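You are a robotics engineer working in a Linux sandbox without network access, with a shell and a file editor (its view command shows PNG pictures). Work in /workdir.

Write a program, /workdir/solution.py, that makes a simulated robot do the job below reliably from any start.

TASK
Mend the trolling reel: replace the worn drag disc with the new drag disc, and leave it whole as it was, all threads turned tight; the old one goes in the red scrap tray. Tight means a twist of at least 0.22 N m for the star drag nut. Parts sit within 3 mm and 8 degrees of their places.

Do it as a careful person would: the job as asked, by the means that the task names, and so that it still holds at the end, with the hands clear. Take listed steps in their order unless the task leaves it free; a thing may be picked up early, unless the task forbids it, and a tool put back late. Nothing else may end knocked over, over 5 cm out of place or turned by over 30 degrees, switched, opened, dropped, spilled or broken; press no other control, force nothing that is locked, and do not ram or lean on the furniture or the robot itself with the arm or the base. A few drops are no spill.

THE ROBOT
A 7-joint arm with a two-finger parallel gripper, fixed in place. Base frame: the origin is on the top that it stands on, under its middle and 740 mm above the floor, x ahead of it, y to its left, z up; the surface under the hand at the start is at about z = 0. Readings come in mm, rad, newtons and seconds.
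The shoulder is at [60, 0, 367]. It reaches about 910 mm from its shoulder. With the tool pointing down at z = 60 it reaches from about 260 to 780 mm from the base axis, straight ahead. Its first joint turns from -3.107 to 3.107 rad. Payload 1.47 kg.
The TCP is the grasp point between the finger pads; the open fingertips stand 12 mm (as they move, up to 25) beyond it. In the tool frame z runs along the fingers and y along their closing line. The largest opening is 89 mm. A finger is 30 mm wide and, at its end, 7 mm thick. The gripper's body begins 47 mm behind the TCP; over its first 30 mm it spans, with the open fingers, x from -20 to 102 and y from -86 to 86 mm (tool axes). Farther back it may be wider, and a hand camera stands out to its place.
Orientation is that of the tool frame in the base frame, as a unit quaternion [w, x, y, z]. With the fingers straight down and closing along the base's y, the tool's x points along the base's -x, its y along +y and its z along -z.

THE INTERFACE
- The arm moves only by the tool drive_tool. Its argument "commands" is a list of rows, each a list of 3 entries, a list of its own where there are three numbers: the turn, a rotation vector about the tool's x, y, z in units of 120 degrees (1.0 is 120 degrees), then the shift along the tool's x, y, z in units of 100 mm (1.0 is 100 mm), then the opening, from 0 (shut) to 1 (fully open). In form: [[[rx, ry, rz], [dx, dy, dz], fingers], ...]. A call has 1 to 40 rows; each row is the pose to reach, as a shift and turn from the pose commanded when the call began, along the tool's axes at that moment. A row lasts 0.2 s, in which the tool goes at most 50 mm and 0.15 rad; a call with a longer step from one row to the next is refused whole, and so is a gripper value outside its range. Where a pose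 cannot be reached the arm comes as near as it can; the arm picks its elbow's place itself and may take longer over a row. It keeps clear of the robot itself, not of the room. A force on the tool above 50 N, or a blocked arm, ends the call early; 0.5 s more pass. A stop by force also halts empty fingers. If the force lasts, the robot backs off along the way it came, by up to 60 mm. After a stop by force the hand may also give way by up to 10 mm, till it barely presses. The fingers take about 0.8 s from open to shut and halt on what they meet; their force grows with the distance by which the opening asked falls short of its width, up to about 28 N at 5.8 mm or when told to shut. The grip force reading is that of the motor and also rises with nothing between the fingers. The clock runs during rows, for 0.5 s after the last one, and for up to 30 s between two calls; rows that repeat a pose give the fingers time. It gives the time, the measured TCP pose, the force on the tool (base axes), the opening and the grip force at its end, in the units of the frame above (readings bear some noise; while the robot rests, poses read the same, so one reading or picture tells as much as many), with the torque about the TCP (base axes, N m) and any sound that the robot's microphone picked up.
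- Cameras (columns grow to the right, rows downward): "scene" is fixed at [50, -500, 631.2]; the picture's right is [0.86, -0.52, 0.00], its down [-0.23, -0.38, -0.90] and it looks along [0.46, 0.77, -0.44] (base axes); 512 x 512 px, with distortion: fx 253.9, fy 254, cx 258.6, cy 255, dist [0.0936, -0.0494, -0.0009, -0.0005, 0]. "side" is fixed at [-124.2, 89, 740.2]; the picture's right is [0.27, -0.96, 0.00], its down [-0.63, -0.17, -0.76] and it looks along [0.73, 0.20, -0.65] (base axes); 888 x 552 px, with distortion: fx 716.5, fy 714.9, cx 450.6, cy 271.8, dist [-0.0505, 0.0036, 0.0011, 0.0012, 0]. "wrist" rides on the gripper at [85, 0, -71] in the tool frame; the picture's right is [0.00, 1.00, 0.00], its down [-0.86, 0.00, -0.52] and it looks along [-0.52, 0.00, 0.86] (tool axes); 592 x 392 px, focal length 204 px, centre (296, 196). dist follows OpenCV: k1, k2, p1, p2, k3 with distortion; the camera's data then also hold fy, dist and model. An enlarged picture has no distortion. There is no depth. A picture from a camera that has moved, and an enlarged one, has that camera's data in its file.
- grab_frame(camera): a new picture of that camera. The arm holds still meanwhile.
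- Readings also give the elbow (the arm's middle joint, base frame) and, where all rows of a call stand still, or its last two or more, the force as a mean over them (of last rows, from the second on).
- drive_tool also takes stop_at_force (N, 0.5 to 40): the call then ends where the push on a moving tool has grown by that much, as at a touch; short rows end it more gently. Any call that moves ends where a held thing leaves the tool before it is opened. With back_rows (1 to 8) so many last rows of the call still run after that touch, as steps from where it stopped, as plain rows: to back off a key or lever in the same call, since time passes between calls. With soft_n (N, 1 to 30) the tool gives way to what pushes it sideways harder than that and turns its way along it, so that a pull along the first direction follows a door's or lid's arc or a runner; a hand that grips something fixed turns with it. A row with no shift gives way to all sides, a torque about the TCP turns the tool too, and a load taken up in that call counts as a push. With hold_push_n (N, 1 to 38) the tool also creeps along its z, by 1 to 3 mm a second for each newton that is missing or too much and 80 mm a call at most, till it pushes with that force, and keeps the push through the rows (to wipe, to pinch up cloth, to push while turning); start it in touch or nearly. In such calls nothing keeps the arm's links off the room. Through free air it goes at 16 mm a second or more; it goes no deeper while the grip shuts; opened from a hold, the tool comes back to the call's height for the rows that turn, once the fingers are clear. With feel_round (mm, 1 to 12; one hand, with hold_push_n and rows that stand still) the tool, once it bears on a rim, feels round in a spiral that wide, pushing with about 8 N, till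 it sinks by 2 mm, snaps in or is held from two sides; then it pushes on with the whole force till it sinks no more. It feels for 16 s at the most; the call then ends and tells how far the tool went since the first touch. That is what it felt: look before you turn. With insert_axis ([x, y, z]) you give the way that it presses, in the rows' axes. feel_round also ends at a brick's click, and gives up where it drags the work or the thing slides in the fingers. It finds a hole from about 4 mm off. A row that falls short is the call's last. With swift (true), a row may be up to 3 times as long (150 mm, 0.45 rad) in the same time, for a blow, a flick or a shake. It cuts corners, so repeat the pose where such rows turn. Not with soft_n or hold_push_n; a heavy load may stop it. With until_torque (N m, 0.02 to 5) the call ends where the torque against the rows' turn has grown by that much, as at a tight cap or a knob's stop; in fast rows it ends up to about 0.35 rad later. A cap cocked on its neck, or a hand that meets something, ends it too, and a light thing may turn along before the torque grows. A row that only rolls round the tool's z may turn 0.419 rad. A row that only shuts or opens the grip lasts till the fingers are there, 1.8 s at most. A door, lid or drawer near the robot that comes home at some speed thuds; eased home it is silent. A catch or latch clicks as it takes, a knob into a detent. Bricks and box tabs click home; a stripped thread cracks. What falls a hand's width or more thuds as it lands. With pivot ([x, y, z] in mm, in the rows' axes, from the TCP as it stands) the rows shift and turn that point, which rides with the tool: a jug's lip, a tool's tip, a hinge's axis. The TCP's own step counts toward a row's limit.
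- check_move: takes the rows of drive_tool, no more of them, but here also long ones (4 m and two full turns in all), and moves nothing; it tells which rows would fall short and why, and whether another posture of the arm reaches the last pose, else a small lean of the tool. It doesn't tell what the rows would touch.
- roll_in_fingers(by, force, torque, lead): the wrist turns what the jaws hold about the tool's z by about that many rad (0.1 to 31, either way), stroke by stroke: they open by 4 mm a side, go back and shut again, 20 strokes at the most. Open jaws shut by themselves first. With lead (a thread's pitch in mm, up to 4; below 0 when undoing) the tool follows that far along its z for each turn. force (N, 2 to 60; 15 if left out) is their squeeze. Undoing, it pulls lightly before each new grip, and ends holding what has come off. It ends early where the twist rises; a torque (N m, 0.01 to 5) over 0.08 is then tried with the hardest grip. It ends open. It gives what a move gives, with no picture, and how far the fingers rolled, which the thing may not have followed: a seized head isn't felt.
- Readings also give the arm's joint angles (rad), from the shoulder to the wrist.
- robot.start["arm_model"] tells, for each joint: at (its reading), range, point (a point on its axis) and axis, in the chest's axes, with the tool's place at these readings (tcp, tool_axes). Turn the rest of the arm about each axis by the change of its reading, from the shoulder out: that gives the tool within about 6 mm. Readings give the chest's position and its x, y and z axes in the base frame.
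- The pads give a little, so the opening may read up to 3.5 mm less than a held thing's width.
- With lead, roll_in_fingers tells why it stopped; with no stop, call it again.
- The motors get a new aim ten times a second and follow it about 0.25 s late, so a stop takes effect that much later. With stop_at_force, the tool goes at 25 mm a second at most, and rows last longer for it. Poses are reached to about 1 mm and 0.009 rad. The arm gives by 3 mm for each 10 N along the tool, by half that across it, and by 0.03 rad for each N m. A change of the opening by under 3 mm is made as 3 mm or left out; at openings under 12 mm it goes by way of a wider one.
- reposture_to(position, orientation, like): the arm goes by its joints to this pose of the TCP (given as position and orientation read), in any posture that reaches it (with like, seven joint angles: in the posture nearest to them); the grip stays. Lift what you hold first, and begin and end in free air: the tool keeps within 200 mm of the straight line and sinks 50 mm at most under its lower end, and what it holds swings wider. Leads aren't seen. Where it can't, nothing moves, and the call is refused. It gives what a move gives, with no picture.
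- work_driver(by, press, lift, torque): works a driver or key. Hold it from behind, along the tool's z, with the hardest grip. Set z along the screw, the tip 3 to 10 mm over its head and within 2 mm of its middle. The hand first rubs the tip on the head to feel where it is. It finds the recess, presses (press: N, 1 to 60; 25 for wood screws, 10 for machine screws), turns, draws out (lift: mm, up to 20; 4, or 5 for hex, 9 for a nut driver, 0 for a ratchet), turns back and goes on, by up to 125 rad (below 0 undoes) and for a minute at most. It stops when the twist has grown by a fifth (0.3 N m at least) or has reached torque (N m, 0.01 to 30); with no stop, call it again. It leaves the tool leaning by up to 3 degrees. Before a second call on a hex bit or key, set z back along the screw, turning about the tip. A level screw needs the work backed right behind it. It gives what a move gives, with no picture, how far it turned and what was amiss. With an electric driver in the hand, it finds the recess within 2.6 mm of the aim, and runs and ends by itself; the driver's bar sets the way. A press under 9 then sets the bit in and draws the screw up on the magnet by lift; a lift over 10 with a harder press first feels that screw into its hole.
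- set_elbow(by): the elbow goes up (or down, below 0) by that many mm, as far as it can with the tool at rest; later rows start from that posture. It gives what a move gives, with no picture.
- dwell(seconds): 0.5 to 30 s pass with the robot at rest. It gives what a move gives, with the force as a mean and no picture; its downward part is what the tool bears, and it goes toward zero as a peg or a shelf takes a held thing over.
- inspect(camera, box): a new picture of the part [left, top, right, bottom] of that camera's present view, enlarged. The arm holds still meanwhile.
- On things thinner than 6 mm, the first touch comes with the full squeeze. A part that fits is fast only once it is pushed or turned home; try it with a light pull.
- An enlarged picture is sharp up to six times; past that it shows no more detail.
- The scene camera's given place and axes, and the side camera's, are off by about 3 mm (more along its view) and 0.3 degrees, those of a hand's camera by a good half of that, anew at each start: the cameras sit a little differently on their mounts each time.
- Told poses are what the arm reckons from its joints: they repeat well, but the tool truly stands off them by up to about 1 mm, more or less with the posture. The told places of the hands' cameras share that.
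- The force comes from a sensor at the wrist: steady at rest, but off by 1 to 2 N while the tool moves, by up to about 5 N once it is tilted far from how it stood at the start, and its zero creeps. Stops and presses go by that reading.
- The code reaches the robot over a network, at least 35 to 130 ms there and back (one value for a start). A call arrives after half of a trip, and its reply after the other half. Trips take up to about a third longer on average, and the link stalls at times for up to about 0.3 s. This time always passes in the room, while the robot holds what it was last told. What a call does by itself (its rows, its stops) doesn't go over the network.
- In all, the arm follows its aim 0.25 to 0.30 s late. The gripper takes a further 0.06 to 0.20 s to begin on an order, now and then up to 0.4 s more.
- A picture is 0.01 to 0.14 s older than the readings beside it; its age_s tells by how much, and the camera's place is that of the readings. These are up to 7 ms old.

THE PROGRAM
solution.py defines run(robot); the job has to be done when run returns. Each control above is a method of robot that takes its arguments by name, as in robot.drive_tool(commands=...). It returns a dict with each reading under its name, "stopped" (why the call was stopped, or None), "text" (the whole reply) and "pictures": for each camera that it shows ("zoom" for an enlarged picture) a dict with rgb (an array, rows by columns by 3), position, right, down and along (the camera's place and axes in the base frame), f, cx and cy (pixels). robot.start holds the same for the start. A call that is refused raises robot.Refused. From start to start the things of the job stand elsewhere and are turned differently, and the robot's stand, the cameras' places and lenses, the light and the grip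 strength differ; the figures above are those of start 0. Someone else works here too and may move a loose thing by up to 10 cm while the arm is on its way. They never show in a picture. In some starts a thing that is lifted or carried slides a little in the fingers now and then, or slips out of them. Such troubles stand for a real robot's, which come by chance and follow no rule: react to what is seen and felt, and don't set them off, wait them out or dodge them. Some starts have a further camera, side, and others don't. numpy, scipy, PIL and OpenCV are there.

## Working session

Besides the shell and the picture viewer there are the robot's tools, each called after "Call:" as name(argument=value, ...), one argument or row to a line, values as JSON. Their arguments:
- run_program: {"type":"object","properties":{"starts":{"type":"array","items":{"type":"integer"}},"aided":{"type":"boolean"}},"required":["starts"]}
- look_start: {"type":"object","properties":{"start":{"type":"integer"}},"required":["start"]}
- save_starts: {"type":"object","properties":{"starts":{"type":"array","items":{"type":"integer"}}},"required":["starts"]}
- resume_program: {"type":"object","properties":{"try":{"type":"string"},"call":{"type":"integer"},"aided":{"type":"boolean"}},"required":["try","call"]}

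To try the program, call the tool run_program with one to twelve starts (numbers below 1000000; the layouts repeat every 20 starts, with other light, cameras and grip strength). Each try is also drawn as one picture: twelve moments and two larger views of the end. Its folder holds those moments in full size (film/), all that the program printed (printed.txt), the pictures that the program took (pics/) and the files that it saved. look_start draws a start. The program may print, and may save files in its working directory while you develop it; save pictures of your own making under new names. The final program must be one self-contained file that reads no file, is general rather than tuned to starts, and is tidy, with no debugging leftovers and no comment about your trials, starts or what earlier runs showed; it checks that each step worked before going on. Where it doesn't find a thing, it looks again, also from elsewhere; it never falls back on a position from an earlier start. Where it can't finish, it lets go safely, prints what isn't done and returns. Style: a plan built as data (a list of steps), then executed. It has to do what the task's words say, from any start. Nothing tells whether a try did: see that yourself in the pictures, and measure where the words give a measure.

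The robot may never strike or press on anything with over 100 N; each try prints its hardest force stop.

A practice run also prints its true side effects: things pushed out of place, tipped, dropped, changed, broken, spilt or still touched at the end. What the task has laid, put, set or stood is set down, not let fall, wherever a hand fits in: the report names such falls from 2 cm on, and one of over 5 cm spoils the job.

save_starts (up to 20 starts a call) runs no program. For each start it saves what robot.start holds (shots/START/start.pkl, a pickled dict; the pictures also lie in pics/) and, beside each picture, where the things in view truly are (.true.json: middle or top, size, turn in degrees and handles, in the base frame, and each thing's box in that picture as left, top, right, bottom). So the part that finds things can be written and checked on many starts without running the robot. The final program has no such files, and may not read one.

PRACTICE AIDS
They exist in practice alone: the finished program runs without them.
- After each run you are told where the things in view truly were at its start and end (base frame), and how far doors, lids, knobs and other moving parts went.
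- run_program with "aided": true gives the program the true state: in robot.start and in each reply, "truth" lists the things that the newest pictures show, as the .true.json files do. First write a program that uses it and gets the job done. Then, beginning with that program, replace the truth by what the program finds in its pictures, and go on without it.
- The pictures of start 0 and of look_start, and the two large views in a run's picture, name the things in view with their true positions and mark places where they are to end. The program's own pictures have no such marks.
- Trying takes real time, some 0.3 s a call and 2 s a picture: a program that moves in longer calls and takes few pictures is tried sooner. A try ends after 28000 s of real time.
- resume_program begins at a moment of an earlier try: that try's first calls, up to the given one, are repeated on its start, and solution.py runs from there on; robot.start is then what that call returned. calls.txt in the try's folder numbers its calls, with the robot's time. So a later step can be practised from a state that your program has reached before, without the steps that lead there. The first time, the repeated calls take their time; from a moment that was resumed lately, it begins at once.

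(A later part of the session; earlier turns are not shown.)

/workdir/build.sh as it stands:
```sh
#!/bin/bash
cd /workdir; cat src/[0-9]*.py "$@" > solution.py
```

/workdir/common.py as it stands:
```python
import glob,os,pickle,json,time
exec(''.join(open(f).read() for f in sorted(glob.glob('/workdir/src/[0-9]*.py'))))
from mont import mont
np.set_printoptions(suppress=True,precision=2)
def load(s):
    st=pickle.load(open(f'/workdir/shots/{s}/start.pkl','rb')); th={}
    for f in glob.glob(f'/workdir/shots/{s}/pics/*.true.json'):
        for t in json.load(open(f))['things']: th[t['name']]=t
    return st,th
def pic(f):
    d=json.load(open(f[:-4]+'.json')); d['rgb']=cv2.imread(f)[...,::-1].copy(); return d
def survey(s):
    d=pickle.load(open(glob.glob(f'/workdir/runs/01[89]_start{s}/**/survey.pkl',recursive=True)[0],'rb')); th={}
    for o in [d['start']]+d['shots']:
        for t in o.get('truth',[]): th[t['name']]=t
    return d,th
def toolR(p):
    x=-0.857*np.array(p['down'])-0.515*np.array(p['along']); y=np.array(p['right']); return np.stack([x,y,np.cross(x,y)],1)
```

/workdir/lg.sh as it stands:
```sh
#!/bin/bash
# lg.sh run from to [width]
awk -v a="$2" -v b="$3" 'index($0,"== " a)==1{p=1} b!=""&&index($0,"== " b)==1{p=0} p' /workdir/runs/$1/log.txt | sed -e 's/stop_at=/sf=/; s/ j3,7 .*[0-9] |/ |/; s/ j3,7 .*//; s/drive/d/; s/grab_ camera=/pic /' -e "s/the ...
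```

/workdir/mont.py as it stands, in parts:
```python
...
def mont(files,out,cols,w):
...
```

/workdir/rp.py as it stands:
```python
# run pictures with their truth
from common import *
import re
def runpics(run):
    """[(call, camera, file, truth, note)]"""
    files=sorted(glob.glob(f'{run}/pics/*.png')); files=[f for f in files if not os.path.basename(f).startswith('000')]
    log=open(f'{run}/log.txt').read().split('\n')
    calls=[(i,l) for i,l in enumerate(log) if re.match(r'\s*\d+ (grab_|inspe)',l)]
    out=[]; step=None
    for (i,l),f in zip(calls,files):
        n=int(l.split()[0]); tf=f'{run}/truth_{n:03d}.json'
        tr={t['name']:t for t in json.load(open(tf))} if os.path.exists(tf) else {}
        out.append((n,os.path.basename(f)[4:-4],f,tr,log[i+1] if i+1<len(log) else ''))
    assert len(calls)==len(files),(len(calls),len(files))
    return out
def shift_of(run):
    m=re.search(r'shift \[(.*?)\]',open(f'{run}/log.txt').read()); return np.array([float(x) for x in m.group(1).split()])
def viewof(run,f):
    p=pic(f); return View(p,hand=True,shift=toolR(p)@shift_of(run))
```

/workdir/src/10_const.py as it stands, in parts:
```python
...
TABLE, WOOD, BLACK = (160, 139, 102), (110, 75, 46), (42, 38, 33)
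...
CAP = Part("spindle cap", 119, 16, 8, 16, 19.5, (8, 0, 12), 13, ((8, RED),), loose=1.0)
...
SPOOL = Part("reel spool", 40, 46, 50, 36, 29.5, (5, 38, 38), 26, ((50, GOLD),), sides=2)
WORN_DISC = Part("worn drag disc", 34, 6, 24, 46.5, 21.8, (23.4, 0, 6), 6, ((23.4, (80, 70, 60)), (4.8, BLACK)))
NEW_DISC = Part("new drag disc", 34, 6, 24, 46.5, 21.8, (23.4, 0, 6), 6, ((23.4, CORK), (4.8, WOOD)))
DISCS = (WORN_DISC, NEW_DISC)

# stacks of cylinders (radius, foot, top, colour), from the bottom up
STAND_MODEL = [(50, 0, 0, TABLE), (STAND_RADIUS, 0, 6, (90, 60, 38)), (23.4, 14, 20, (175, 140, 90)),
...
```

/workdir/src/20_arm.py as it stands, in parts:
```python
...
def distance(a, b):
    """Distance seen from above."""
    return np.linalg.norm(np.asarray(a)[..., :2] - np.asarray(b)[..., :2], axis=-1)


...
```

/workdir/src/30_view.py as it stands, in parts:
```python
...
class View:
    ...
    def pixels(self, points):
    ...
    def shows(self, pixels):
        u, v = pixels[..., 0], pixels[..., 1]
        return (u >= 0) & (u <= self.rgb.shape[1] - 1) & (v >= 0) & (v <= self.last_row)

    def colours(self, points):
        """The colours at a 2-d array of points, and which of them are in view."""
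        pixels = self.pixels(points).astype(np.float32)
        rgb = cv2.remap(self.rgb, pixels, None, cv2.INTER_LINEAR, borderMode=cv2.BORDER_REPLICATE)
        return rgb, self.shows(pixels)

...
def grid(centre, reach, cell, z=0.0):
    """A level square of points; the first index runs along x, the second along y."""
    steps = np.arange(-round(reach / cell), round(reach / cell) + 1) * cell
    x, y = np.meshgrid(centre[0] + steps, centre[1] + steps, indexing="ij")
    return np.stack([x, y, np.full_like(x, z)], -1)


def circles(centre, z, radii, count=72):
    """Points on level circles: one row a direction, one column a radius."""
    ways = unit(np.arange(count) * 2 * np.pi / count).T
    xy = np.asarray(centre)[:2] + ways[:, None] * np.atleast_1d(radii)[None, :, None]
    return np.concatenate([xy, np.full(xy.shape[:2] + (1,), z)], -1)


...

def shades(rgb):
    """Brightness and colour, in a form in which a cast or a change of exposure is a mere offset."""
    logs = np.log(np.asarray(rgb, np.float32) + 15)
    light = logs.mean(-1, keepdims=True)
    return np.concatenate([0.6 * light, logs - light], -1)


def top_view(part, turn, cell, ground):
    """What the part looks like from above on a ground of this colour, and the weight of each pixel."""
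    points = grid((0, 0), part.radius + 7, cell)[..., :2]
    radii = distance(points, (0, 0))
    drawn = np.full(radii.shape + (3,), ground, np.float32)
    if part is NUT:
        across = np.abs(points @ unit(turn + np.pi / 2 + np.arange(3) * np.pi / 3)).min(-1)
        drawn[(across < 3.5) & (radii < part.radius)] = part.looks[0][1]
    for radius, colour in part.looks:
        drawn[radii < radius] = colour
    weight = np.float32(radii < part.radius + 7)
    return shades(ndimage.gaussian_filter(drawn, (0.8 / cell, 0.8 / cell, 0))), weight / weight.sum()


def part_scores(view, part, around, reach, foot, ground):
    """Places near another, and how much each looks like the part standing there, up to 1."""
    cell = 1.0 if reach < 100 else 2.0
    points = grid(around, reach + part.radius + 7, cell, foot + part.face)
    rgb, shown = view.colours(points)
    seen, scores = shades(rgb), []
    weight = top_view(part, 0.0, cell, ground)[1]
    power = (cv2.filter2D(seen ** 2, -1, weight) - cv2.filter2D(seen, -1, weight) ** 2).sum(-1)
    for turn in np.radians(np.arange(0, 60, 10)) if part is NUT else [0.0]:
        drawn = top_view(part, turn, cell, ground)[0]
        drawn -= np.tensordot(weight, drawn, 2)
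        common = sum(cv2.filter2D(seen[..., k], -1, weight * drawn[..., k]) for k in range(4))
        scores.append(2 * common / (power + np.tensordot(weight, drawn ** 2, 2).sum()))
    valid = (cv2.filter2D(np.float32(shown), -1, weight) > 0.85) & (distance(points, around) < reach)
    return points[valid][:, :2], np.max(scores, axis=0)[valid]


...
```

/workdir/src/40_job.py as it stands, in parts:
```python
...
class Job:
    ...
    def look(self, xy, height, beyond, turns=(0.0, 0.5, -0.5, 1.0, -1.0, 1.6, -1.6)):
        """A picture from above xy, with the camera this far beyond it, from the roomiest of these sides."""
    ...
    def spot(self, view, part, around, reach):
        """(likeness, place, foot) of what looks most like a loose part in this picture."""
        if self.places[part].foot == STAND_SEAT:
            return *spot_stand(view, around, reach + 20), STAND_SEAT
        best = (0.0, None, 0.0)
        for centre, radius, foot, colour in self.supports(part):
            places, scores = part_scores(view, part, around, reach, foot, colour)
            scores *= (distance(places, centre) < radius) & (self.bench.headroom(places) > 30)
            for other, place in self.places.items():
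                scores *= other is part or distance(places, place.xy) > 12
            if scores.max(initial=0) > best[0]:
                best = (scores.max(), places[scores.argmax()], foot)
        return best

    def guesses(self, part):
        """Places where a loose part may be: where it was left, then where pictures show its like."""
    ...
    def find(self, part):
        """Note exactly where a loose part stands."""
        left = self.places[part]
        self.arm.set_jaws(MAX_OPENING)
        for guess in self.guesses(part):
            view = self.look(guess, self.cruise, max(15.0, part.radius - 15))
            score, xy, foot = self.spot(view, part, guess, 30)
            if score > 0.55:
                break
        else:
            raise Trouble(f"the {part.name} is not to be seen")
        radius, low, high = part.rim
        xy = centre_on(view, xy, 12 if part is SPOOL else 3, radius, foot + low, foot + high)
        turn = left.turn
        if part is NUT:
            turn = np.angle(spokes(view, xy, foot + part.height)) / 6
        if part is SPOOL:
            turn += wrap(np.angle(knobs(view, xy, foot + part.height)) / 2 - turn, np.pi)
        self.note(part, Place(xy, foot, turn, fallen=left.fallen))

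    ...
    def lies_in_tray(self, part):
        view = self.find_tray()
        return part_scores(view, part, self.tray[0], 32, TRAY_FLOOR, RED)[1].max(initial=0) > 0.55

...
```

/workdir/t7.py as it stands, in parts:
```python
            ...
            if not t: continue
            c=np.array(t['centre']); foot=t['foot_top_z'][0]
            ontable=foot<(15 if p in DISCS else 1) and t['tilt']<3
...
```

```bash
cd /workdir && python3 - <<'EOF'
s=open('src/30_view.py').read()
s=s.replace('''def shades(rgb):
    """Brightness and colour, in a form in which a cast or a change of exposure is a mere offset."""
    logs = np.log(np.asarray(rgb, np.float32) + 15)
    light = logs.mean(-1, keepdims=True)
    return np.concatenate([0.6 * light, logs - light], -1)''','''def shades(rgb, part):
    """Brightness and colour, in a form in which a cast or a change of exposure is a mere offset."""
    logs = np.log(np.asarray(rgb, np.float32) + 15)
    light = logs.mean(-1, keepdims=True)
    return np.concatenate([light * (0.15 if part in COLOURED else 0.6), logs - light], -1)''')
s=s.replace("(0.8 / cell, 0.8 / cell, 0)))","(0.8 / cell, 0.8 / cell, 0)), part)").replace("shades(rgb), []","shades(rgb, part), []")
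open('src/30_view.py','w').write(s)
s=open('src/10_const.py').read()
s=s.replace("DISCS = (WORN_DISC, NEW_DISC)\n","DISCS = (WORN_DISC, NEW_DISC)\nCOLOURED = (CAP, SPOOL)  # told from their ground by colour more than by brightness\n")
open('src/10_const.py','w').write(s)
EOF
python3 t7.py 020 021 022 | grep -E "cap|spool"
```

```text
spindle cap near n4 [0.93 0.93 0.93] far n40 [0.69 0.69 0.69 0.71] err 5.9 | false 0.54 start13/134 [] 0.52 _start6/141 [] 0.51 start10/133 []
reel spool near n23 [0.61 0.62 0.62] far n5 [0.05 0.08 0.09 0.11] err 10.3 | false 0.39 _start5/141 [] 0.36 start19/184 [] 0.36 start16/153 []
```

```bash
cd /workdir && python3 - <<'EOF'
from rp import *
ims=[];k=0
for run in sorted(glob.glob('runs/02[012]*')):
    for n_,cam,f,tr,note in runpics(run):
        t=tr.get(SPOOL.name)
        if cam!='wrist' or not t or t['foot_top_z'][0]>1 or ('FOUND' not in note and 'TRAY' not in note): continue
        v=viewof(run,f); c=np.array(t['centre'])
        if not v.shows(v.pixels(circles(c,26,[57]))).all() or distance(c,v.origin)>170: continue
        P,S=part_scores(v,SPOOL,c,10,0,TABLE)
        far=distance(c,v.origin)>45
        if far or k<3:
            k+=not far
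            rgb=v.colours(grid(c,70,1,26))[0]; sh=shades(rgb,SPOOL)
            print(run,n_,S.max().round(2),distance(c,v.origin).round(), rgb[70,40].round(), rgb[5,5].round())
            ims.append(np.vstack([rgb[...,::-1],np.repeat(np.clip(-sh[...,3:]*300,0,255),3,2)]).astype(np.uint8))
mont(ims[:8],'v/m.png',8,140)
EOF
```

```text
runs/020_start0 141 0.04 136.0 [218. 239. 233.] [182. 188. 169.]
runs/020_start0 160 0.64 35.0 [193. 192. 122.] [175. 179. 156.]
runs/020_start0 170 0.66 34.0 [203. 200. 124.] [187. 191. 164.]
runs/020_start10 155 0.63 33.0 [153. 114.  48.] [192. 158. 114.]
runs/021_start0 142 0.07 131.0 [227. 248. 243.] [190. 197. 179.]
runs/021_start13 142 0.1 149.0 [245. 231. 189.] [195. 173. 139.]
runs/021_start8 143 0.09 142.0 [254. 251. 213.] [216. 189. 151.]
runs/022_start17 142 0.11 143.0 [255. 255. 226.] [210. 190. 156.]
```

View /workdir/v/m.png

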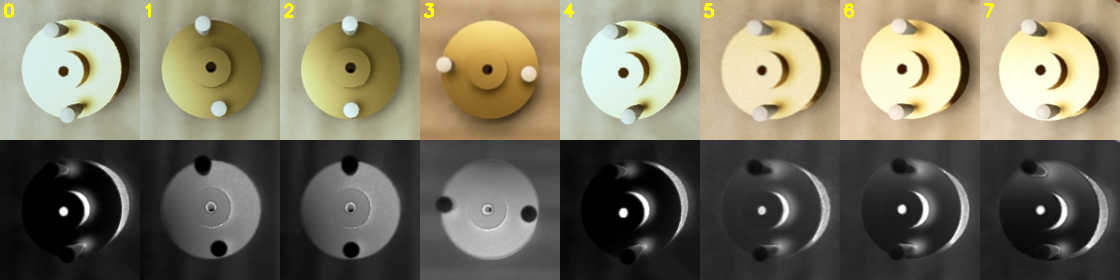

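```bash
cd /workdir && python3 - <<'EOF'
s=open('src/40_job.py').read()
s=s.replace('''        for guess in self.guesses(part):
            view = self.look(guess, self.cruise, max(15.0, part.radius - 15))
            score, xy, foot = self.spot(view, part, guess, 30)
            if score > 0.55:''','''        for count, guess in enumerate(self.guesses(part)):
            aside = 60.0 * (count % 3 == 2)  # out of a glare
            view = self.look(guess, self.cruise, max(15.0, part.radius - 15) + aside)
            score, xy, foot = self.spot(view, part, guess, 30)
            if score > 0.5:''')
s=s.replace('''            for other, place in self.places.items():''','''            scores *= part is not CAP or distance(places, self.tray[0]) > 72
            for other, place in self.places.items():''')
s=s.replace("max(initial=0) > 0.55","max(initial=0) > 0.5")
open('src/40_job.py','w').write(s)
EOF
echo 'DROPS.update(ring=0.7, disc=0.6, nut=0.5, sleeve=0.5, cap=0.3, spool=0.3)' > drops.py; ./build.sh dev.py drops.py; python3 -m pyflakes solution.py 2>/dev/null | head
```

```text
(no output)
```

Call:
run_program(
  starts=[20,21,22,23,24,25],
  aided=true,
)

```text
start 20: the program ran to its end; ended at 474 s after 238 calls; force stops 0; side effects: none; picture: runs/023_start20/film.png
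truly, at the start (base frame, mm): new drag disc middle [502.0, 216.0, 17.0], turned -30.0 degrees; reel spool middle [380.0, 285.0, 63.0], turned 0.0 degrees; pressure ring middle [380.0, 285.0, 82.0], turned 0.0 degrees; spacer sleeve middle [380.0, 285.0, 93.0], turned 0.0 degrees; star drag nut middle [380.0, 285.0, 107.0], turned 0.0 degrees; spindle cap middle [380.0, 285.0, 127.0], turned 0.0 degrees; red scrap tray inside top [692.0, 269.0, 4.0], turned -23.0 degrees; peg stand middle [502.0, 216.0, 12.0], turned -30.0 degrees; leaflet middle [480.0, 503.0, 133.0], turned -16.0 degrees
truly, at the end (base frame, mm): new drag disc middle [485.0, 271.0, 6.0], turned -91.0 degrees; reel spool middle [372.0, 13.0, 23.0], turned 2.0 degrees; pressure ring middle [532.0, 125.0, 4.0], turned 130.0 degrees; spacer sleeve middle [204.0, 309.0, 7.0], turned 65.0 degrees; star drag nut middle [445.0, 109.0, 7.0], turned 78.0 degrees; spindle cap middle [333.0, 117.0, 8.0], turned 23.0 degrees; worn drag disc middle [693.0, 270.0, 7.0], turned 128.0 degrees; red scrap tray inside top [692.0, 269.0, 4.0], turned -23.0 degrees; leaflet middle [480.0, 503.0, 133.0], turned -16.0 degrees; peg stand middle [502.0, 216.0, 12.0], turned -30.0 degrees; red scrap tray middle [692.0, 269.0, 11.0], turned -23.0 degrees
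take off the pressure ring: the pressure ring slipped out of the fingers
put the worn disc in the tray: the worn drag disc slipped out of the fingers
fit the new disc: the new drag disc slipped out of the fingers
fit the new disc: the fingers shut on 32 mm, not on the new drag disc
fit the new disc: the fingers shut on 32 mm, not on the new drag disc
fit the new disc: the fingers shut on 10 mm, not on the new drag disc
fit the new disc: the fingers shut on 10 mm, not on the new drag disc
fit the new disc: the fingers shut on 10 mm, not on the new drag disc
fit the new disc: the fingers shut on 10 mm, not on the new drag disc
Not done: fit the new disc; fit the spool; fit the pressure ring; fit the sleeve; screw the nut tight; push on the cap; move the hand clear

start 21: the program ran to its end; ended at 605 s after 289 calls; force stops 1, the hardest at 50 N; side effects: none; picture: runs/023_start21/film.png
truly, at the start (base frame, mm): new drag disc middle [536.0, 239.0, 17.0], turned 3.0 degrees; reel spool middle [330.0, 285.0, 63.0], turned 0.0 degrees; pressure ring middle [330.0, 285.0, 82.0], turned 0.0 degrees; spacer sleeve middle [330.0, 285.0, 93.0], turned 0.0 degrees; star drag nut middle [330.0, 285.0, 107.0], turned 0.0 degrees; spindle cap middle [330.0, 285.0, 127.0], turned 0.0 degrees; red scrap tray inside top [667.0, 361.0, 4.0], turned -3.0 degrees; peg stand middle [536.0, 239.0, 12.0], turned 3.0 degrees
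truly, at the end (base frame, mm): new drag disc middle [454.0, 317.0, 3.0], turned -75.0 degrees; reel spool middle [330.0, -10.0, 23.0], turned -2.0 degrees; pressure ring middle [441.0, 70.0, 4.0], turned 81.0 degrees; spacer sleeve middle [498.0, 141.0, 7.0], turned 18.0 degrees; star drag nut middle [362.0, 102.0, 7.0], turned 79.0 degrees; spindle cap middle [425.0, 141.0, 8.0], turned 21.0 degrees; worn drag disc middle [668.0, 360.0, 7.0], turned -94.0 degrees; red scrap tray inside top [667.0, 361.0, 4.0], turned -3.0 degrees; leaflet middle [352.0, 507.0, 133.0], turned 1.0 degrees; peg stand middle [536.0, 239.0, 12.0], turned 3.0 degrees
take off the pressure ring: the pressure ring slipped out of the fingers
put the worn disc in the tray: the worn drag disc slipped out of the fingers
fit the new disc: the new drag disc slipped out of the fingers
fit the new disc: the fingers shut on 32 mm, not on the new drag disc
fit the new disc: the fingers shut on 32 mm, not on the new drag disc
fit the new disc: the fingers shut on 10 mm, not on the new drag disc
fit the new disc: the fingers shut on 10 mm, not on the new drag disc
fit the new disc: the fingers shut on 10 mm, not on the new drag disc
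fit the new disc: the fingers shut on 10 mm, not on the new drag disc
Not done: fit the new disc; fit the spool; fit the pressure ring; fit the sleeve; screw the nut tight; push on the cap; move the hand clear

start 22: the program ran to its end; ended at 352 s after 193 calls; force stops 0; side effects: reel spool is still touched; picture: runs/023_start22/film.png
truly, at the start (base frame, mm): new drag disc middle [274.0, -542.0, 17.0], turned -85.0 degrees; reel spool middle [285.0, -330.0, 63.0], turned -90.0 degrees; pressure ring middle [285.0, -330.0, 82.0], turned -90.0 degrees; spacer sleeve middle [285.0, -330.0, 93.0], turned -90.0 degrees; star drag nut middle [285.0, -330.0, 107.0], turned -90.0 degrees; spindle cap middle [285.0, -330.0, 127.0], turned -90.0 degrees; red scrap tray inside top [214.0, -694.0, 4.0], turned -76.0 degrees
truly, at the end (base frame, mm): new drag disc middle [274.0, -542.0, 17.0], turned -85.0 degrees; reel spool middle [173.0, -534.0, 138.0], turned -115.0 degrees; pressure ring middle [170.0, -520.0, 155.0], turned -118.0 degrees; spacer sleeve middle [78.0, -509.0, 9.0], turned 100.0 degrees; star drag nut middle [183.0, -476.0, 7.0], turned -17.0 degrees; spindle cap middle [147.0, -436.0, 8.0], turned -88.0 degrees; worn drag disc middle [285.0, -330.0, 37.0], turned -111.0 degrees; red scrap tray inside top [214.0, -694.0, 4.0], turned -76.0 degrees; peg stand middle [274.0, -542.0, 12.0], turned -85.0 degrees; red scrap tray middle [214.0, -694.0, 11.0], turned -76.0 degrees; leaflet middle [507.0, -312.0, 133.0], turned -79.0 degrees
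take off the cap: the spindle cap slipped out of the fingers
take off the sleeve: the spacer sleeve slipped out of the fingers
take off the sleeve: the fingers shut on 0 mm, not on the spacer sleeve
take off the sleeve: the spacer sleeve sticks
take off the sleeve: the spacer sleeve sticks
take off the sleeve: the spacer sleeve sticks
take off the sleeve: the table is not clear there
take off the sleeve: the table is not clear there
Not done: take off the sleeve; take off the pressure ring; take off the spool; take off the worn disc; put the worn disc in the tray; fit the new disc; fit the spool; fit the pressure ring; fit the sleeve; screw the nut tight; push on the cap; move the hand clear

start 23: the program ran to its end; ended at 673 s after 333 calls; force stops 2, the hardest at 50 N; side effects: none; picture: runs/023_start23/film.png
truly, at the start (base frame, mm): new drag disc middle [230.0, -495.0, 17.0], turned -106.0 degrees; reel spool middle [285.0, -330.0, 63.0], turned -90.0 degrees; pressure ring middle [285.0, -330.0, 82.0], turned -90.0 degrees; spacer sleeve middle [285.0, -330.0, 93.0], turned -90.0 degrees; star drag nut middle [285.0, -330.0, 107.0], turned -90.0 degrees; spindle cap middle [285.0, -330.0, 127.0], turned -90.0 degrees; red scrap tray inside top [267.0, -669.0, 4.0], turned -69.0 degrees; peg stand middle [230.0, -495.0, 12.0], turned -106.0 degrees
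truly, at the end (base frame, mm): new drag disc middle [351.0, -468.0, 3.0], turned -25.0 degrees; reel spool middle [29.0, -458.0, 23.0], turned -94.0 degrees; pressure ring middle [141.0, -498.0, 4.0], turned 64.0 degrees; spacer sleeve middle [294.0, -154.0, 7.0], turned -33.0 degrees; star drag nut middle [101.0, -362.0, 7.0], turned -23.0 degrees; spindle cap middle [141.0, -427.0, 8.0], turned -127.0 degrees; worn drag disc middle [268.0, -669.0, 7.0], turned -120.0 degrees; red scrap tray inside top [267.0, -670.0, 4.0], turned -69.0 degrees; leaflet middle [543.0, -305.0, 133.0], turned -93.0 degrees; peg stand middle [230.0, -495.0, 12.0], turned -106.0 degrees; red scrap tray middle [267.0, -670.0, 11.0], turned -69.0 degrees
take off the cap: the spindle cap slipped out of the fingers
take off the cap: the spindle cap slipped out of the fingers
take off the cap: the spindle cap slipped out of the fingers
take off the pressure ring: the pressure ring slipped out of the fingers
put the worn disc in the tray: the worn drag disc slipped out of the fingers
fit the new disc: the new drag disc slipped out of the fingers
fit the new disc: the fingers shut on 10 mm, not on the new drag disc
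fit the new disc: the fingers shut on 10 mm, not on the new drag disc
fit the new disc: the fingers shut on 10 mm, not on the new drag disc
fit the new disc: the fingers shut on 10 mm, not on the new drag disc
fit the new disc: the fingers shut on 10 mm, not on the new drag disc
fit the new disc: the fingers shut on 10 mm, not on the new drag disc
Not done: fit the new disc; fit the spool; fit the pressure ring; fit the sleeve; screw the nut tight; push on the cap; move the hand clear

start 24: the program ran to its end; ended at 606 s after 290 calls; force stops 2, the hardest at 53 N; side effects: none; picture: runs/023_start24/film.png
truly, at the start (base frame, mm): new drag disc middle [511.0, 120.0, 17.0], turned -12.0 degrees; reel spool middle [330.0, 185.0, 63.0], turned 0.0 degrees; pressure ring middle [330.0, 185.0, 82.0], turned 0.0 degrees; spacer sleeve middle [330.0, 185.0, 93.0], turned 0.0 degrees; star drag nut middle [330.0, 185.0, 107.0], turned 0.0 degrees; spindle cap middle [330.0, 185.0, 127.0], turned 0.0 degrees; red scrap tray inside top [663.0, 278.0, 4.0], turned 15.0 degrees; peg stand middle [511.0, 120.0, 12.0], turned -12.0 degrees; leaflet middle [365.0, 473.0, 133.0], turned -1.0 degrees
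truly, at the end (base frame, mm): new drag disc middle [469.0, 133.0, 7.0], turned -24.0 degrees; reel spool middle [442.0, -87.0, 23.0], turned -13.0 degrees; pressure ring middle [498.0, 17.0, 4.0], turned -102.0 degrees; spacer sleeve middle [506.0, 224.0, 7.0], turned 27.0 degrees; star drag nut middle [362.0, 0.0, 7.0], turned 60.0 degrees; spindle cap middle [449.0, 34.0, 8.0], turned -4.0 degrees; worn drag disc middle [662.0, 278.0, 7.0], turned -170.0 degrees; red scrap tray inside top [663.0, 278.0, 4.0], turned 15.0 degrees; peg stand middle [511.0, 120.0, 12.0], turned -12.0 degrees; leaflet middle [365.0, 473.0, 133.0], turned -1.0 degrees
take off the cap: the spindle cap slipped out of the fingers
take off the nut: the star drag nut slipped out of the fingers
take off the pressure ring: the pressure ring slipped out of the fingers
put the worn disc in the tray: the worn drag disc slipped out of the fingers
fit the new disc: the new drag disc slipped out of the fingers
fit the new disc: the fingers shut on 10 mm, not on the new drag disc
fit the new disc: the fingers shut on 10 mm, not on the new drag disc
fit the new disc: the fingers shut on 10 mm, not on the new drag disc
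fit the new disc: the fingers shut on 10 mm, not on the new drag disc
fit the new disc: the fingers shut on 10 mm, not on the new drag disc
fit the new disc: the fingers shut on 10 mm, not on the new drag disc
Not done: fit the new disc; fit the spool; fit the pressure ring; fit the sleeve; screw the nut tight; push on the cap; move the hand clear

start 25: the program ran to its end; ended at 1199 s after 538 calls; force stops 0; side effects: none; picture: runs/023_start25/film.png
truly, at the start (base frame, mm): new drag disc middle [558.0, 307.0, 17.0], turned -8.0 degrees; reel spool middle [380.0, 285.0, 63.0], turned 0.0 degrees; pressure ring middle [380.0, 285.0, 82.0], turned 0.0 degrees; spacer sleeve middle [380.0, 285.0, 93.0], turned 0.0 degrees; star drag nut middle [380.0, 285.0, 107.0], turned 0.0 degrees; spindle cap middle [380.0, 285.0, 127.0], turned 0.0 degrees; red scrap tray inside top [561.0, 131.0, 4.0], turned 27.0 degrees; red scrap tray middle [561.0, 131.0, 11.0], turned 27.0 degrees; peg stand middle [558.0, 307.0, 12.0], turned -8.0 degrees
truly, at the end (base frame, mm): new drag disc middle [380.0, 285.0, 37.0], turned 2.0 degrees; reel spool middle [380.0, 285.0, 63.0], turned 0.0 degrees; pressure ring middle [380.0, 285.0, 82.0], turned 67.0 degrees; spacer sleeve middle [380.0, 285.0, 93.0], turned 0.0 degrees; star drag nut middle [380.0, 285.0, 107.0], turned 43.0 degrees; spindle cap middle [332.0, 117.0, 8.0], turned 23.0 degrees; worn drag disc middle [562.0, 129.0, 7.0], turned -24.0 degrees; red scrap tray inside top [561.0, 131.0, 4.0], turned 27.0 degrees; red scrap tray middle [561.0, 131.0, 11.0], turned 27.0 degrees; peg stand middle [558.0, 307.0, 12.0], turned -8.0 degrees
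take off the nut: the star drag nut slipped out of the fingers
fit the new disc: the new drag disc slipped out of the fingers
fit the pressure ring: the pressure ring slipped out of the fingers
screw the nut tight: the star drag nut slipped out of the fingers
push on the cap: the spindle cap slipped out of the fingers
push on the cap: the spindle cap does not go down its peg
push on the cap: the spindle cap does not go down its peg
push on the cap: the spindle cap does not go down its peg
push on the cap: the spindle cap does not go down its peg
push on the cap: the spindle cap does not go down its peg
push on the cap: the spindle cap does not go down its peg
Not done: push on the cap; move the hand clear
```

```bash
cd /workdir; cat > ev.sh <<'EOF'
#!/bin/bash
# events only
./lg.sh "$1" "$2" "$3" 400 | grep -E "^==|DROP|SPOT|FOUND|!!|INTRAY|HEADING|50 N|blocked" | sed 's/^ *//; s/(bearing/(b/; s/drag //; s/TROUBLE the //' | cut -c1-${4:-110}
EOF
chmod +x ev.sh; for s in 21 23 24; do grep -B3 -E "above 50|over 50|force on the tool (rose|went|was)|exceed" runs/023_start$s/log.txt | cut -c1-260 | grep -v grab_ | head -8; done; grep -h "stopped" runs/023*/log.txt | grep -o "stopped in row [0-9]*: [^;]*" | sed 's/stopped in row [0-9]*//' | sort | uniq -c; ./ev.sh 023_start22 "take off the sleeve" "" | head -20; ./ev.sh 023_start25 "push on" "" | head -14;  ./ev.sh 023_start23 "fit the new" "" | head -14
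```

```text
      4 : it sank and bears again,or is held from two sides
    121 : the force on the tool changed by as much as was asked
      4 : the force on the tool passed its limit at 50 N (the readings are from after the stop)
      1 : the force on the tool passed its limit at 53 N (the readings are from after the stop)
      2 : the held thing left the tool
      1 : the torque grew by the amount asked
== take off the sleeve
HEADING -81 (b -81) [ 0.   0.  20.3]
DROP spacer sleeve at [ 180. -330.  172.] spindle [ 286. -330.]
!! spacer sleeve slipped out of the fingers
SPOT spacer sleeve 0.57 [ 300. -362.] 18.0
SPOT spacer sleeve 0.62 [ 277. -368.] 18.0
FOUND spacer sleeve [ 273.2 -371.8] foot 18.0 turn -90
HEADING -105 (b -60) [-7.   0.  20.3]
!! fingers shut on 0 mm, not on the spacer sleeve
SPOT spacer sleeve 0.65 [ 273. -356.] 18.0
SPOT spacer sleeve 0.63 [ 279. -370.] 18.0
FOUND spacer sleeve [ 275.2 -367.1] foot 18.0 turn -90
HEADING -135 (b -60) [-7.   0.  20.3]
!! spacer sleeve sticks
SPOT spacer sleeve 0.63 [ 264. -354.] 18.0
SPOT spacer sleeve 0.63 [ 272. -369.] 18.0
FOUND spacer sleeve [ 267.9 -372. ] foot 18.0 turn -90
HEADING -106 (b -61) [-7.   0.  20.3]
!! spacer sleeve sticks
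SPOT spacer sleeve 0.63 [ 260. -351.] 18.0
== push on the cap
SPOT spindle cap 0.05 [315. 141.] 0.0
SPOT spindle cap 0.82 [308.  53.] 0.0
SPOT spindle cap 0.95 [307.  52.] 0.0
FOUND spindle cap [306.8  52. ] foot 0.0 turn 23
HEADING 12 (b 12) [-7.   0.  19.5]
HEADING 23 (b 23) [-7.   0.  19.5]
SPOT spindle cap 0.93 [333. 117.] 0.0
FOUND spindle cap [332.5 117.2] foot 0.0 turn 35
HEADING 23 (b 23) [ 0.   0.  19.5]
DROP spindle cap at [361. 218. 172.] spindle [380. 285.]
!! spindle cap slipped out of the fingers
SPOT spindle cap 0.39 [341. 284.] 26.0
SPOT spindle cap 0.42 [433. 300.] 26.0
== fit the new disc
SPOT new disc 0.87 [ 231. -494.] 14.0
FOUND new disc [ 231.  -493.8] foot 14.0 turn 0
HEADING -11 (b -71) [ 5.6  0.  18.2]
HEADING -101 (b -56) [ 5.6  0.  18.2]
DROP new disc at [ 262. -408.  166.] spindle [ 286. -329.]
!! new disc slipped out of the fingers
SPOT new disc 0.60 [ 351. -466.] 0.0
SPOT new disc 0.49 [ 351. -467.] 0.0
SPOT new disc 0.51 [ 349. -466.] 0.0
SPOT new disc 0.48 [ 351. -467.] 0.0
SPOT new disc 0.55 [ 351. -466.] 0.0
SPOT new disc 0.47 [ 351. -467.] 0.0
SPOT new disc 0.64 [ 351. -464.] 0.0
```

```bash
cd /workdir && ls && cat build.sh && wc -l src/*.py && cat src/00_head.py src/10_const.py src/20_arm.py
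```

```text
build.sh
cols.py
common.py
dev.py
dev_survey.py
drops.py
ev.sh
lg.sh
lib0.py
mont.py
moved.py
pics
rp.py
runs
shots
solution.py
sp.sh
src
src_v1
start0
summ.py
t1.py
t2.py
t3.py
t4.py
t5.py
t6.py
t7.py
t8.py
tail.py
v
#!/bin/bash
cd /workdir; cat src/[0-9]*.py "$@" > solution.py
   15 src/00_head.py
   59 src/10_const.py
  192 src/20_arm.py
  265 src/30_view.py
  582 src/40_job.py
   51 src/50_plan.py
 1164 total
"""Mend the trolling reel: strip its spindle, swap the drag disc, build it up again.

Lengths are in mm and angles in rad, in the base frame unless a name says otherwise.
The hand's *heading* is the direction of the tool's x (the camera's side) seen from
above; its *lean* tips the hand's body towards that side, about the jaws' closing line.
"""
from contextlib import suppress
from dataclasses import dataclass
from itertools import chain

import cv2
import numpy as np
from scipy import ndimage
from scipy.spatial.transform import Rotation

SHOULDER = np.array([60.0, 0.0])
MAX_REACH = 760.0
MAX_OPENING = 89.0
ROW_TURN, ROW_SHIFT, ROWS_A_CALL = np.radians(120), 100.0, 36
CAMERA_OUT = 85.0        # the hand camera's place along the tool's x
FINGERS_BELOW = 0.06     # the fingers show below this slope in the hand camera

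SURVEY_HEIGHT = 380.0    # of the TCP, over everything on the table
CLEAR_HEIGHT = 145.0     # what is above this passes over the spindle
JAW_PLAY = 14.0          # the jaws open this much wider than a part
THIRD = 2 * np.pi / 3

SPINDLE_TOP = 127.0
PITCH, THREAD_TURNS = 1.25, 6.0
TIGHT = 0.38             # N m, with a margin over the 0.22 asked for
DISC_LEAN = np.radians(30)       # upright, the palm would meet the spindle before a disc is home
DISC_HOLD = (5.6, 0.0, 18.2)     # a disc's middle in the leaning hand's frame
STAND_RADIUS, STAND_SEAT, STAND_TOP = 34.0, 14.0, 24.0
TRAY_SIZE, TRAY_RIM, TRAY_FLOOR = (90.0, 110.0), 22.0, 4.0

TABLE, WOOD, BLACK = (160, 139, 102), (110, 75, 46), (42, 38, 33)
GOLD, RED, CORK = (140, 110, 45), (150, 48, 38), (175, 144, 92)


@dataclass(frozen=True)
class Part:
    name: str
    seat: float      # height of its underside in the whole reel
    height: float
    radius: float
    width: float     # between the jaws
    depth: float     # of its middle beyond the TCP in the upright hand
    rim: tuple       # (radius, foot, top) of its clearest round outline, above its underside
    face: float      # height of its largest upper face above its underside
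    looks: tuple     # from above: circles (radius, colour), from the outside in
    sides: int = 0   # ways in which the jaws can take it; 0 for any
    loose: float = 0.0  # how far above its seat it rests till it is pushed or screwed on


CAP = Part("spindle cap", 119, 16, 8, 16, 19.5, (8, 0, 12), 13, ((8, RED),), loose=1.0)
NUT = Part("star drag nut", 100, 14, 22, 42, 18.5, (4, 14, 14), 14, ((14, BLACK), (4, (12, 11, 9))),
           sides=6, loose=PITCH * THREAD_TURNS)
SLEEVE = Part("spacer sleeve", 86, 14, 10, 20, 20.3, (5, 14, 14), 14, ((10, (196, 193, 182)), (4.8, BLACK)))
RING = Part("pressure ring", 78, 8, 16, 31, 22.1, (5, 8, 8), 8, ((15.6, (146, 143, 133)), (4.8, BLACK)))
SPOOL = Part("reel spool", 40, 46, 50, 36, 29.5, (5, 38, 38), 26, ((50, GOLD),), sides=2)
WORN_DISC = Part("worn drag disc", 34, 6, 24, 46.5, 21.8, (23.4, 0, 6), 6, ((23.4, (80, 70, 60)), (4.8, BLACK)))
NEW_DISC = Part("new drag disc", 34, 6, 24, 46.5, 21.8, (23.4, 0, 6), 6, ((23.4, CORK), (4.8, WOOD)))
DISCS = (WORN_DISC, NEW_DISC)
COLOURED = (CAP, SPOOL)  # told from their ground by colour more than by brightness

# stacks of cylinders (radius, foot, top, colour), from the bottom up
STAND_MODEL = [(50, 0, 0, TABLE), (STAND_RADIUS, 0, 6, (90, 60, 38)), (23.4, 14, 20, (175, 140, 90)),
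               (5, 20, 24, (90, 58, 35))]
REEL_MODEL = [
    (110, 0, 0, TABLE), (68, 0, 18, (93, 64, 38)), (56, 18, 34, (32, 23, 14)),
    (50, 40, 43, (50, 42, 15)), (44, 43, 62, (64, 78, 30)), (50, 62, 66, (125, 103, 50)),
    (18, 66, 78, (110, 79, 28)), (16, 78, 86, (112, 97, 68)), (10, 86, 100, (132, 124, 112)),
    (17, 100, 114, (68, 58, 47)), (8, 119, 135, (142, 62, 48)),
]
# ---------------------------------------------------------------- geometry


def wrap(angle, period=2 * np.pi):
    return (angle + period / 2) % period - period / 2


def unit(angle):
    return np.array([np.cos(angle), np.sin(angle)])


def at(xy, z):
    return np.array([xy[0], xy[1], z], float)


def distance(a, b):
    """Distance seen from above."""
    return np.linalg.norm(np.asarray(a)[..., :2] - np.asarray(b)[..., :2], axis=-1)


def bearing(place):
    """Direction from the shoulder: the heading at which the wrist is mid-range."""
    return np.arctan2(place[1] - SHOULDER[1], place[0] - SHOULDER[0])


def attitude(heading, lean=0.0):
    """The tool's axes, as columns."""
    return Rotation.from_euler("ZXY", [heading, np.pi, -lean]).as_matrix()


def fingertip(opening):
    """How far the fingertips stand beyond the TCP; they swing forward as they shut."""
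    return np.interp(opening, [20, 32, 42, 48, 56, 70, 89], [25.3, 24.8, 24.1, 23.2, 22.0, 18.7, 12.2])


# ---------------------------------------------------------------- the arm


class Arm:
    """Absolute moves on top of drive_tool, whose rows count from the commanded pose."""

    def __init__(self, robot):
        self.robot = robot
        self.reading = robot.start
        self.jaws = min(1.0, self.width / MAX_OPENING)
        self.aim, self.aim_axes = self.position, self.axes
        self.snaps = 0  # how many have been heard

    @property
    def position(self):
        return np.array(self.reading["position"], float)

    @property
    def axes(self):
        w, x, y, z = self.reading["orientation"]
        return Rotation.from_quat([x, y, z, w]).as_matrix()

    @property
    def width(self):
        return self.reading["width"]

    @property
    def twist(self):
        return self.reading["ft_torque"][2]

    @property
    def heading(self):
        """The heading, unwound so that it also tells which way the wrist is rolled."""
        rough = bearing(self.position) - self.reading["joint angles"][6]
        return rough + wrap(np.arctan2(self.aim_axes[0, 1], -self.aim_axes[1, 1]) - rough)

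    @property
    def lean(self):
        return np.arctan2(-self.aim_axes[2, 0], -self.aim_axes[2, 2])

    def row(self, position, axes):
        turn = Rotation.from_matrix(self.aim_axes.T @ axes).as_rotvec()
        shift = self.aim_axes.T @ (position - self.aim)
        return [(turn / ROW_TURN).tolist(), (shift / ROW_SHIFT).tolist(), self.jaws]

    def drive(self, rows, **options):
        """Run rows; tells whether they ran to their end."""
        self.reading = self.robot.drive_tool(commands=rows, **options)
        self.snaps += "heard: snap" in self.reading["text"]
        return not self.reading["stopped"]

    def trust_reading(self, share=1.0):
        """Draw the record of the commanded pose towards the measured one."""
        self.aim = self.aim + share * (self.position - self.aim)
        turn = Rotation.from_matrix(self.aim_axes.T @ self.axes).as_rotvec()
        self.aim_axes = self.aim_axes @ Rotation.from_rotvec(share * turn).as_matrix()

    def follow(self, poses, **options):
        """Go through poses, one a row; tells whether the last one was reached."""
        for first in range(0, len(poses), ROWS_A_CALL):
            batch = poses[first:first + ROWS_A_CALL]
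            if self.drive([self.row(*pose) for pose in batch], **options):
                self.aim, self.aim_axes = batch[-1]
                continue
            if "row's line" in self.reading["stopped"]:
                line = batch[-1][0] - self.aim
                self.aim = self.aim + line * ((self.position - self.aim) @ line) / max(line @ line, 1e-6)
            else:
                self.trust_reading()
            return False
        return True

    def line(self, start, end, step):
        """Poses from one (position, heading, lean) to another, in rows that the arm accepts."""
        turn = np.hypot(end[1] - start[1], end[2] - start[2])
        count = int(np.ceil(max(np.linalg.norm(end[0] - start[0]) / step, turn / 0.125, 1e-6)))
        return [(start[0] + (end[0] - start[0]) * k,
                 attitude(start[1] + (end[1] - start[1]) * k, start[2] + (end[2] - start[2]) * k))
                for k in np.arange(1, count + 1) / count]

    def route(self, stops, step):
        poses, here = [], (self.aim, self.heading, self.lean)
        for position, heading, lean in stops:
            if heading is None:
                heading = here[1]
            else:
                heading = bearing(position) + wrap(heading - bearing(position))
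            there = (np.asarray(position, float), heading, here[2] if lean is None else lean)
            poses += self.line(here, there, step)
            poses.append(poses[-1])
            here = there
        return poses

    def travel(self, *stops, step=40.0):
        """Go through free air by way of stops (position, heading, lean); None keeps an angle."""
        done = self.follow(self.route(stops, step))
        if done:
            off = np.linalg.norm(self.position - self.aim)
            self.trust_reading(1.0 if off > 2.0 else 0.25)
            done = off < 8.0
        return done

    def can_reach(self, position, heading, lean):
        poses = self.route([(at(position, self.aim[2]), heading, lean)], 400.0)[::-4][::-1]
        rows = [self.row(*pose) for pose in poses + [(position, poses[-1][1])]]
        return "would fall short" not in self.robot.check_move(commands=rows)

    def slide(self, position, force, gently=0.0):
        """Go straight till the push has grown by force, the last mm gently; tells whether it arrived."""
        way = np.asarray(position, float) - self.aim
        length = max(np.linalg.norm(way), 1e-6)
        brisk = max(length - gently, 0.0)
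        marks = np.concatenate([np.linspace(0, brisk, int(np.ceil(brisk / 5)) + 1)[1:],
                                np.linspace(brisk, length, int(np.ceil((length - brisk) / 1.5)) + 1)[1:]])
        return self.follow([(self.aim + way * mark / length, self.aim_axes) for mark in marks], stop_at_force=force)

    def rise(self, by, force, gently=0.0):
        return self.slide(self.aim + (0, 0, by), force, gently)

    def roll(self, by, rise=0.0, step=0.4, **options):
        """Turn the upright hand, anticlockwise from above; tells whether it went all the way."""
        count = int(np.ceil(abs(by) / step - 1e-6)) or 1
        rows = [[[0, 0, -by * k / count / ROW_TURN], [0, 0, -rise * k / count / ROW_SHIFT], self.jaws]
                for k in range(1, count + 1)]
        if not self.drive(rows + rows[-1:], **options):
            self.trust_reading()
            return False
        self.aim = self.aim + (0, 0, rise)
        self.aim_axes = self.aim_axes @ Rotation.from_rotvec([0, 0, -by]).as_matrix()
        return True

    def press(self, force, **options):
        """Bear straight down with this force."""
        self.drive([self.row(self.aim, self.aim_axes)] * 3, hold_push_n=force,
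                   insert_axis=(-self.aim_axes[2]).tolist(), **options)
        self.trust_reading()

    def set_jaws(self, opening):
        """The opening for the rows to come."""
        self.jaws = float(np.clip(opening / MAX_OPENING, 0.0, 1.0))

    def grip(self, opening):
        self.set_jaws(opening)
        self.drive([self.row(self.aim, self.aim_axes)])

    def tuck_elbow(self):
        """Bring the elbow back over the line from shoulder to hand, with the hand where it is."""
        joints, ahead = self.reading["joint angles"], bearing(self.position)
        swing = (np.array(self.reading["elbow"][:2]) - SHOULDER) @ unit(ahead + np.pi / 2)
        if abs(swing) > 45 or abs(joints[2]) > 0.6:
            with suppress(self.robot.Refused):
                self.reading = self.robot.reposture_to(
                    position=self.reading["position"], orientation=self.reading["orientation"],
                    like=[ahead, 0, 0, joints[3], 0, joints[5], ahead - self.heading])
                self.trust_reading()
```

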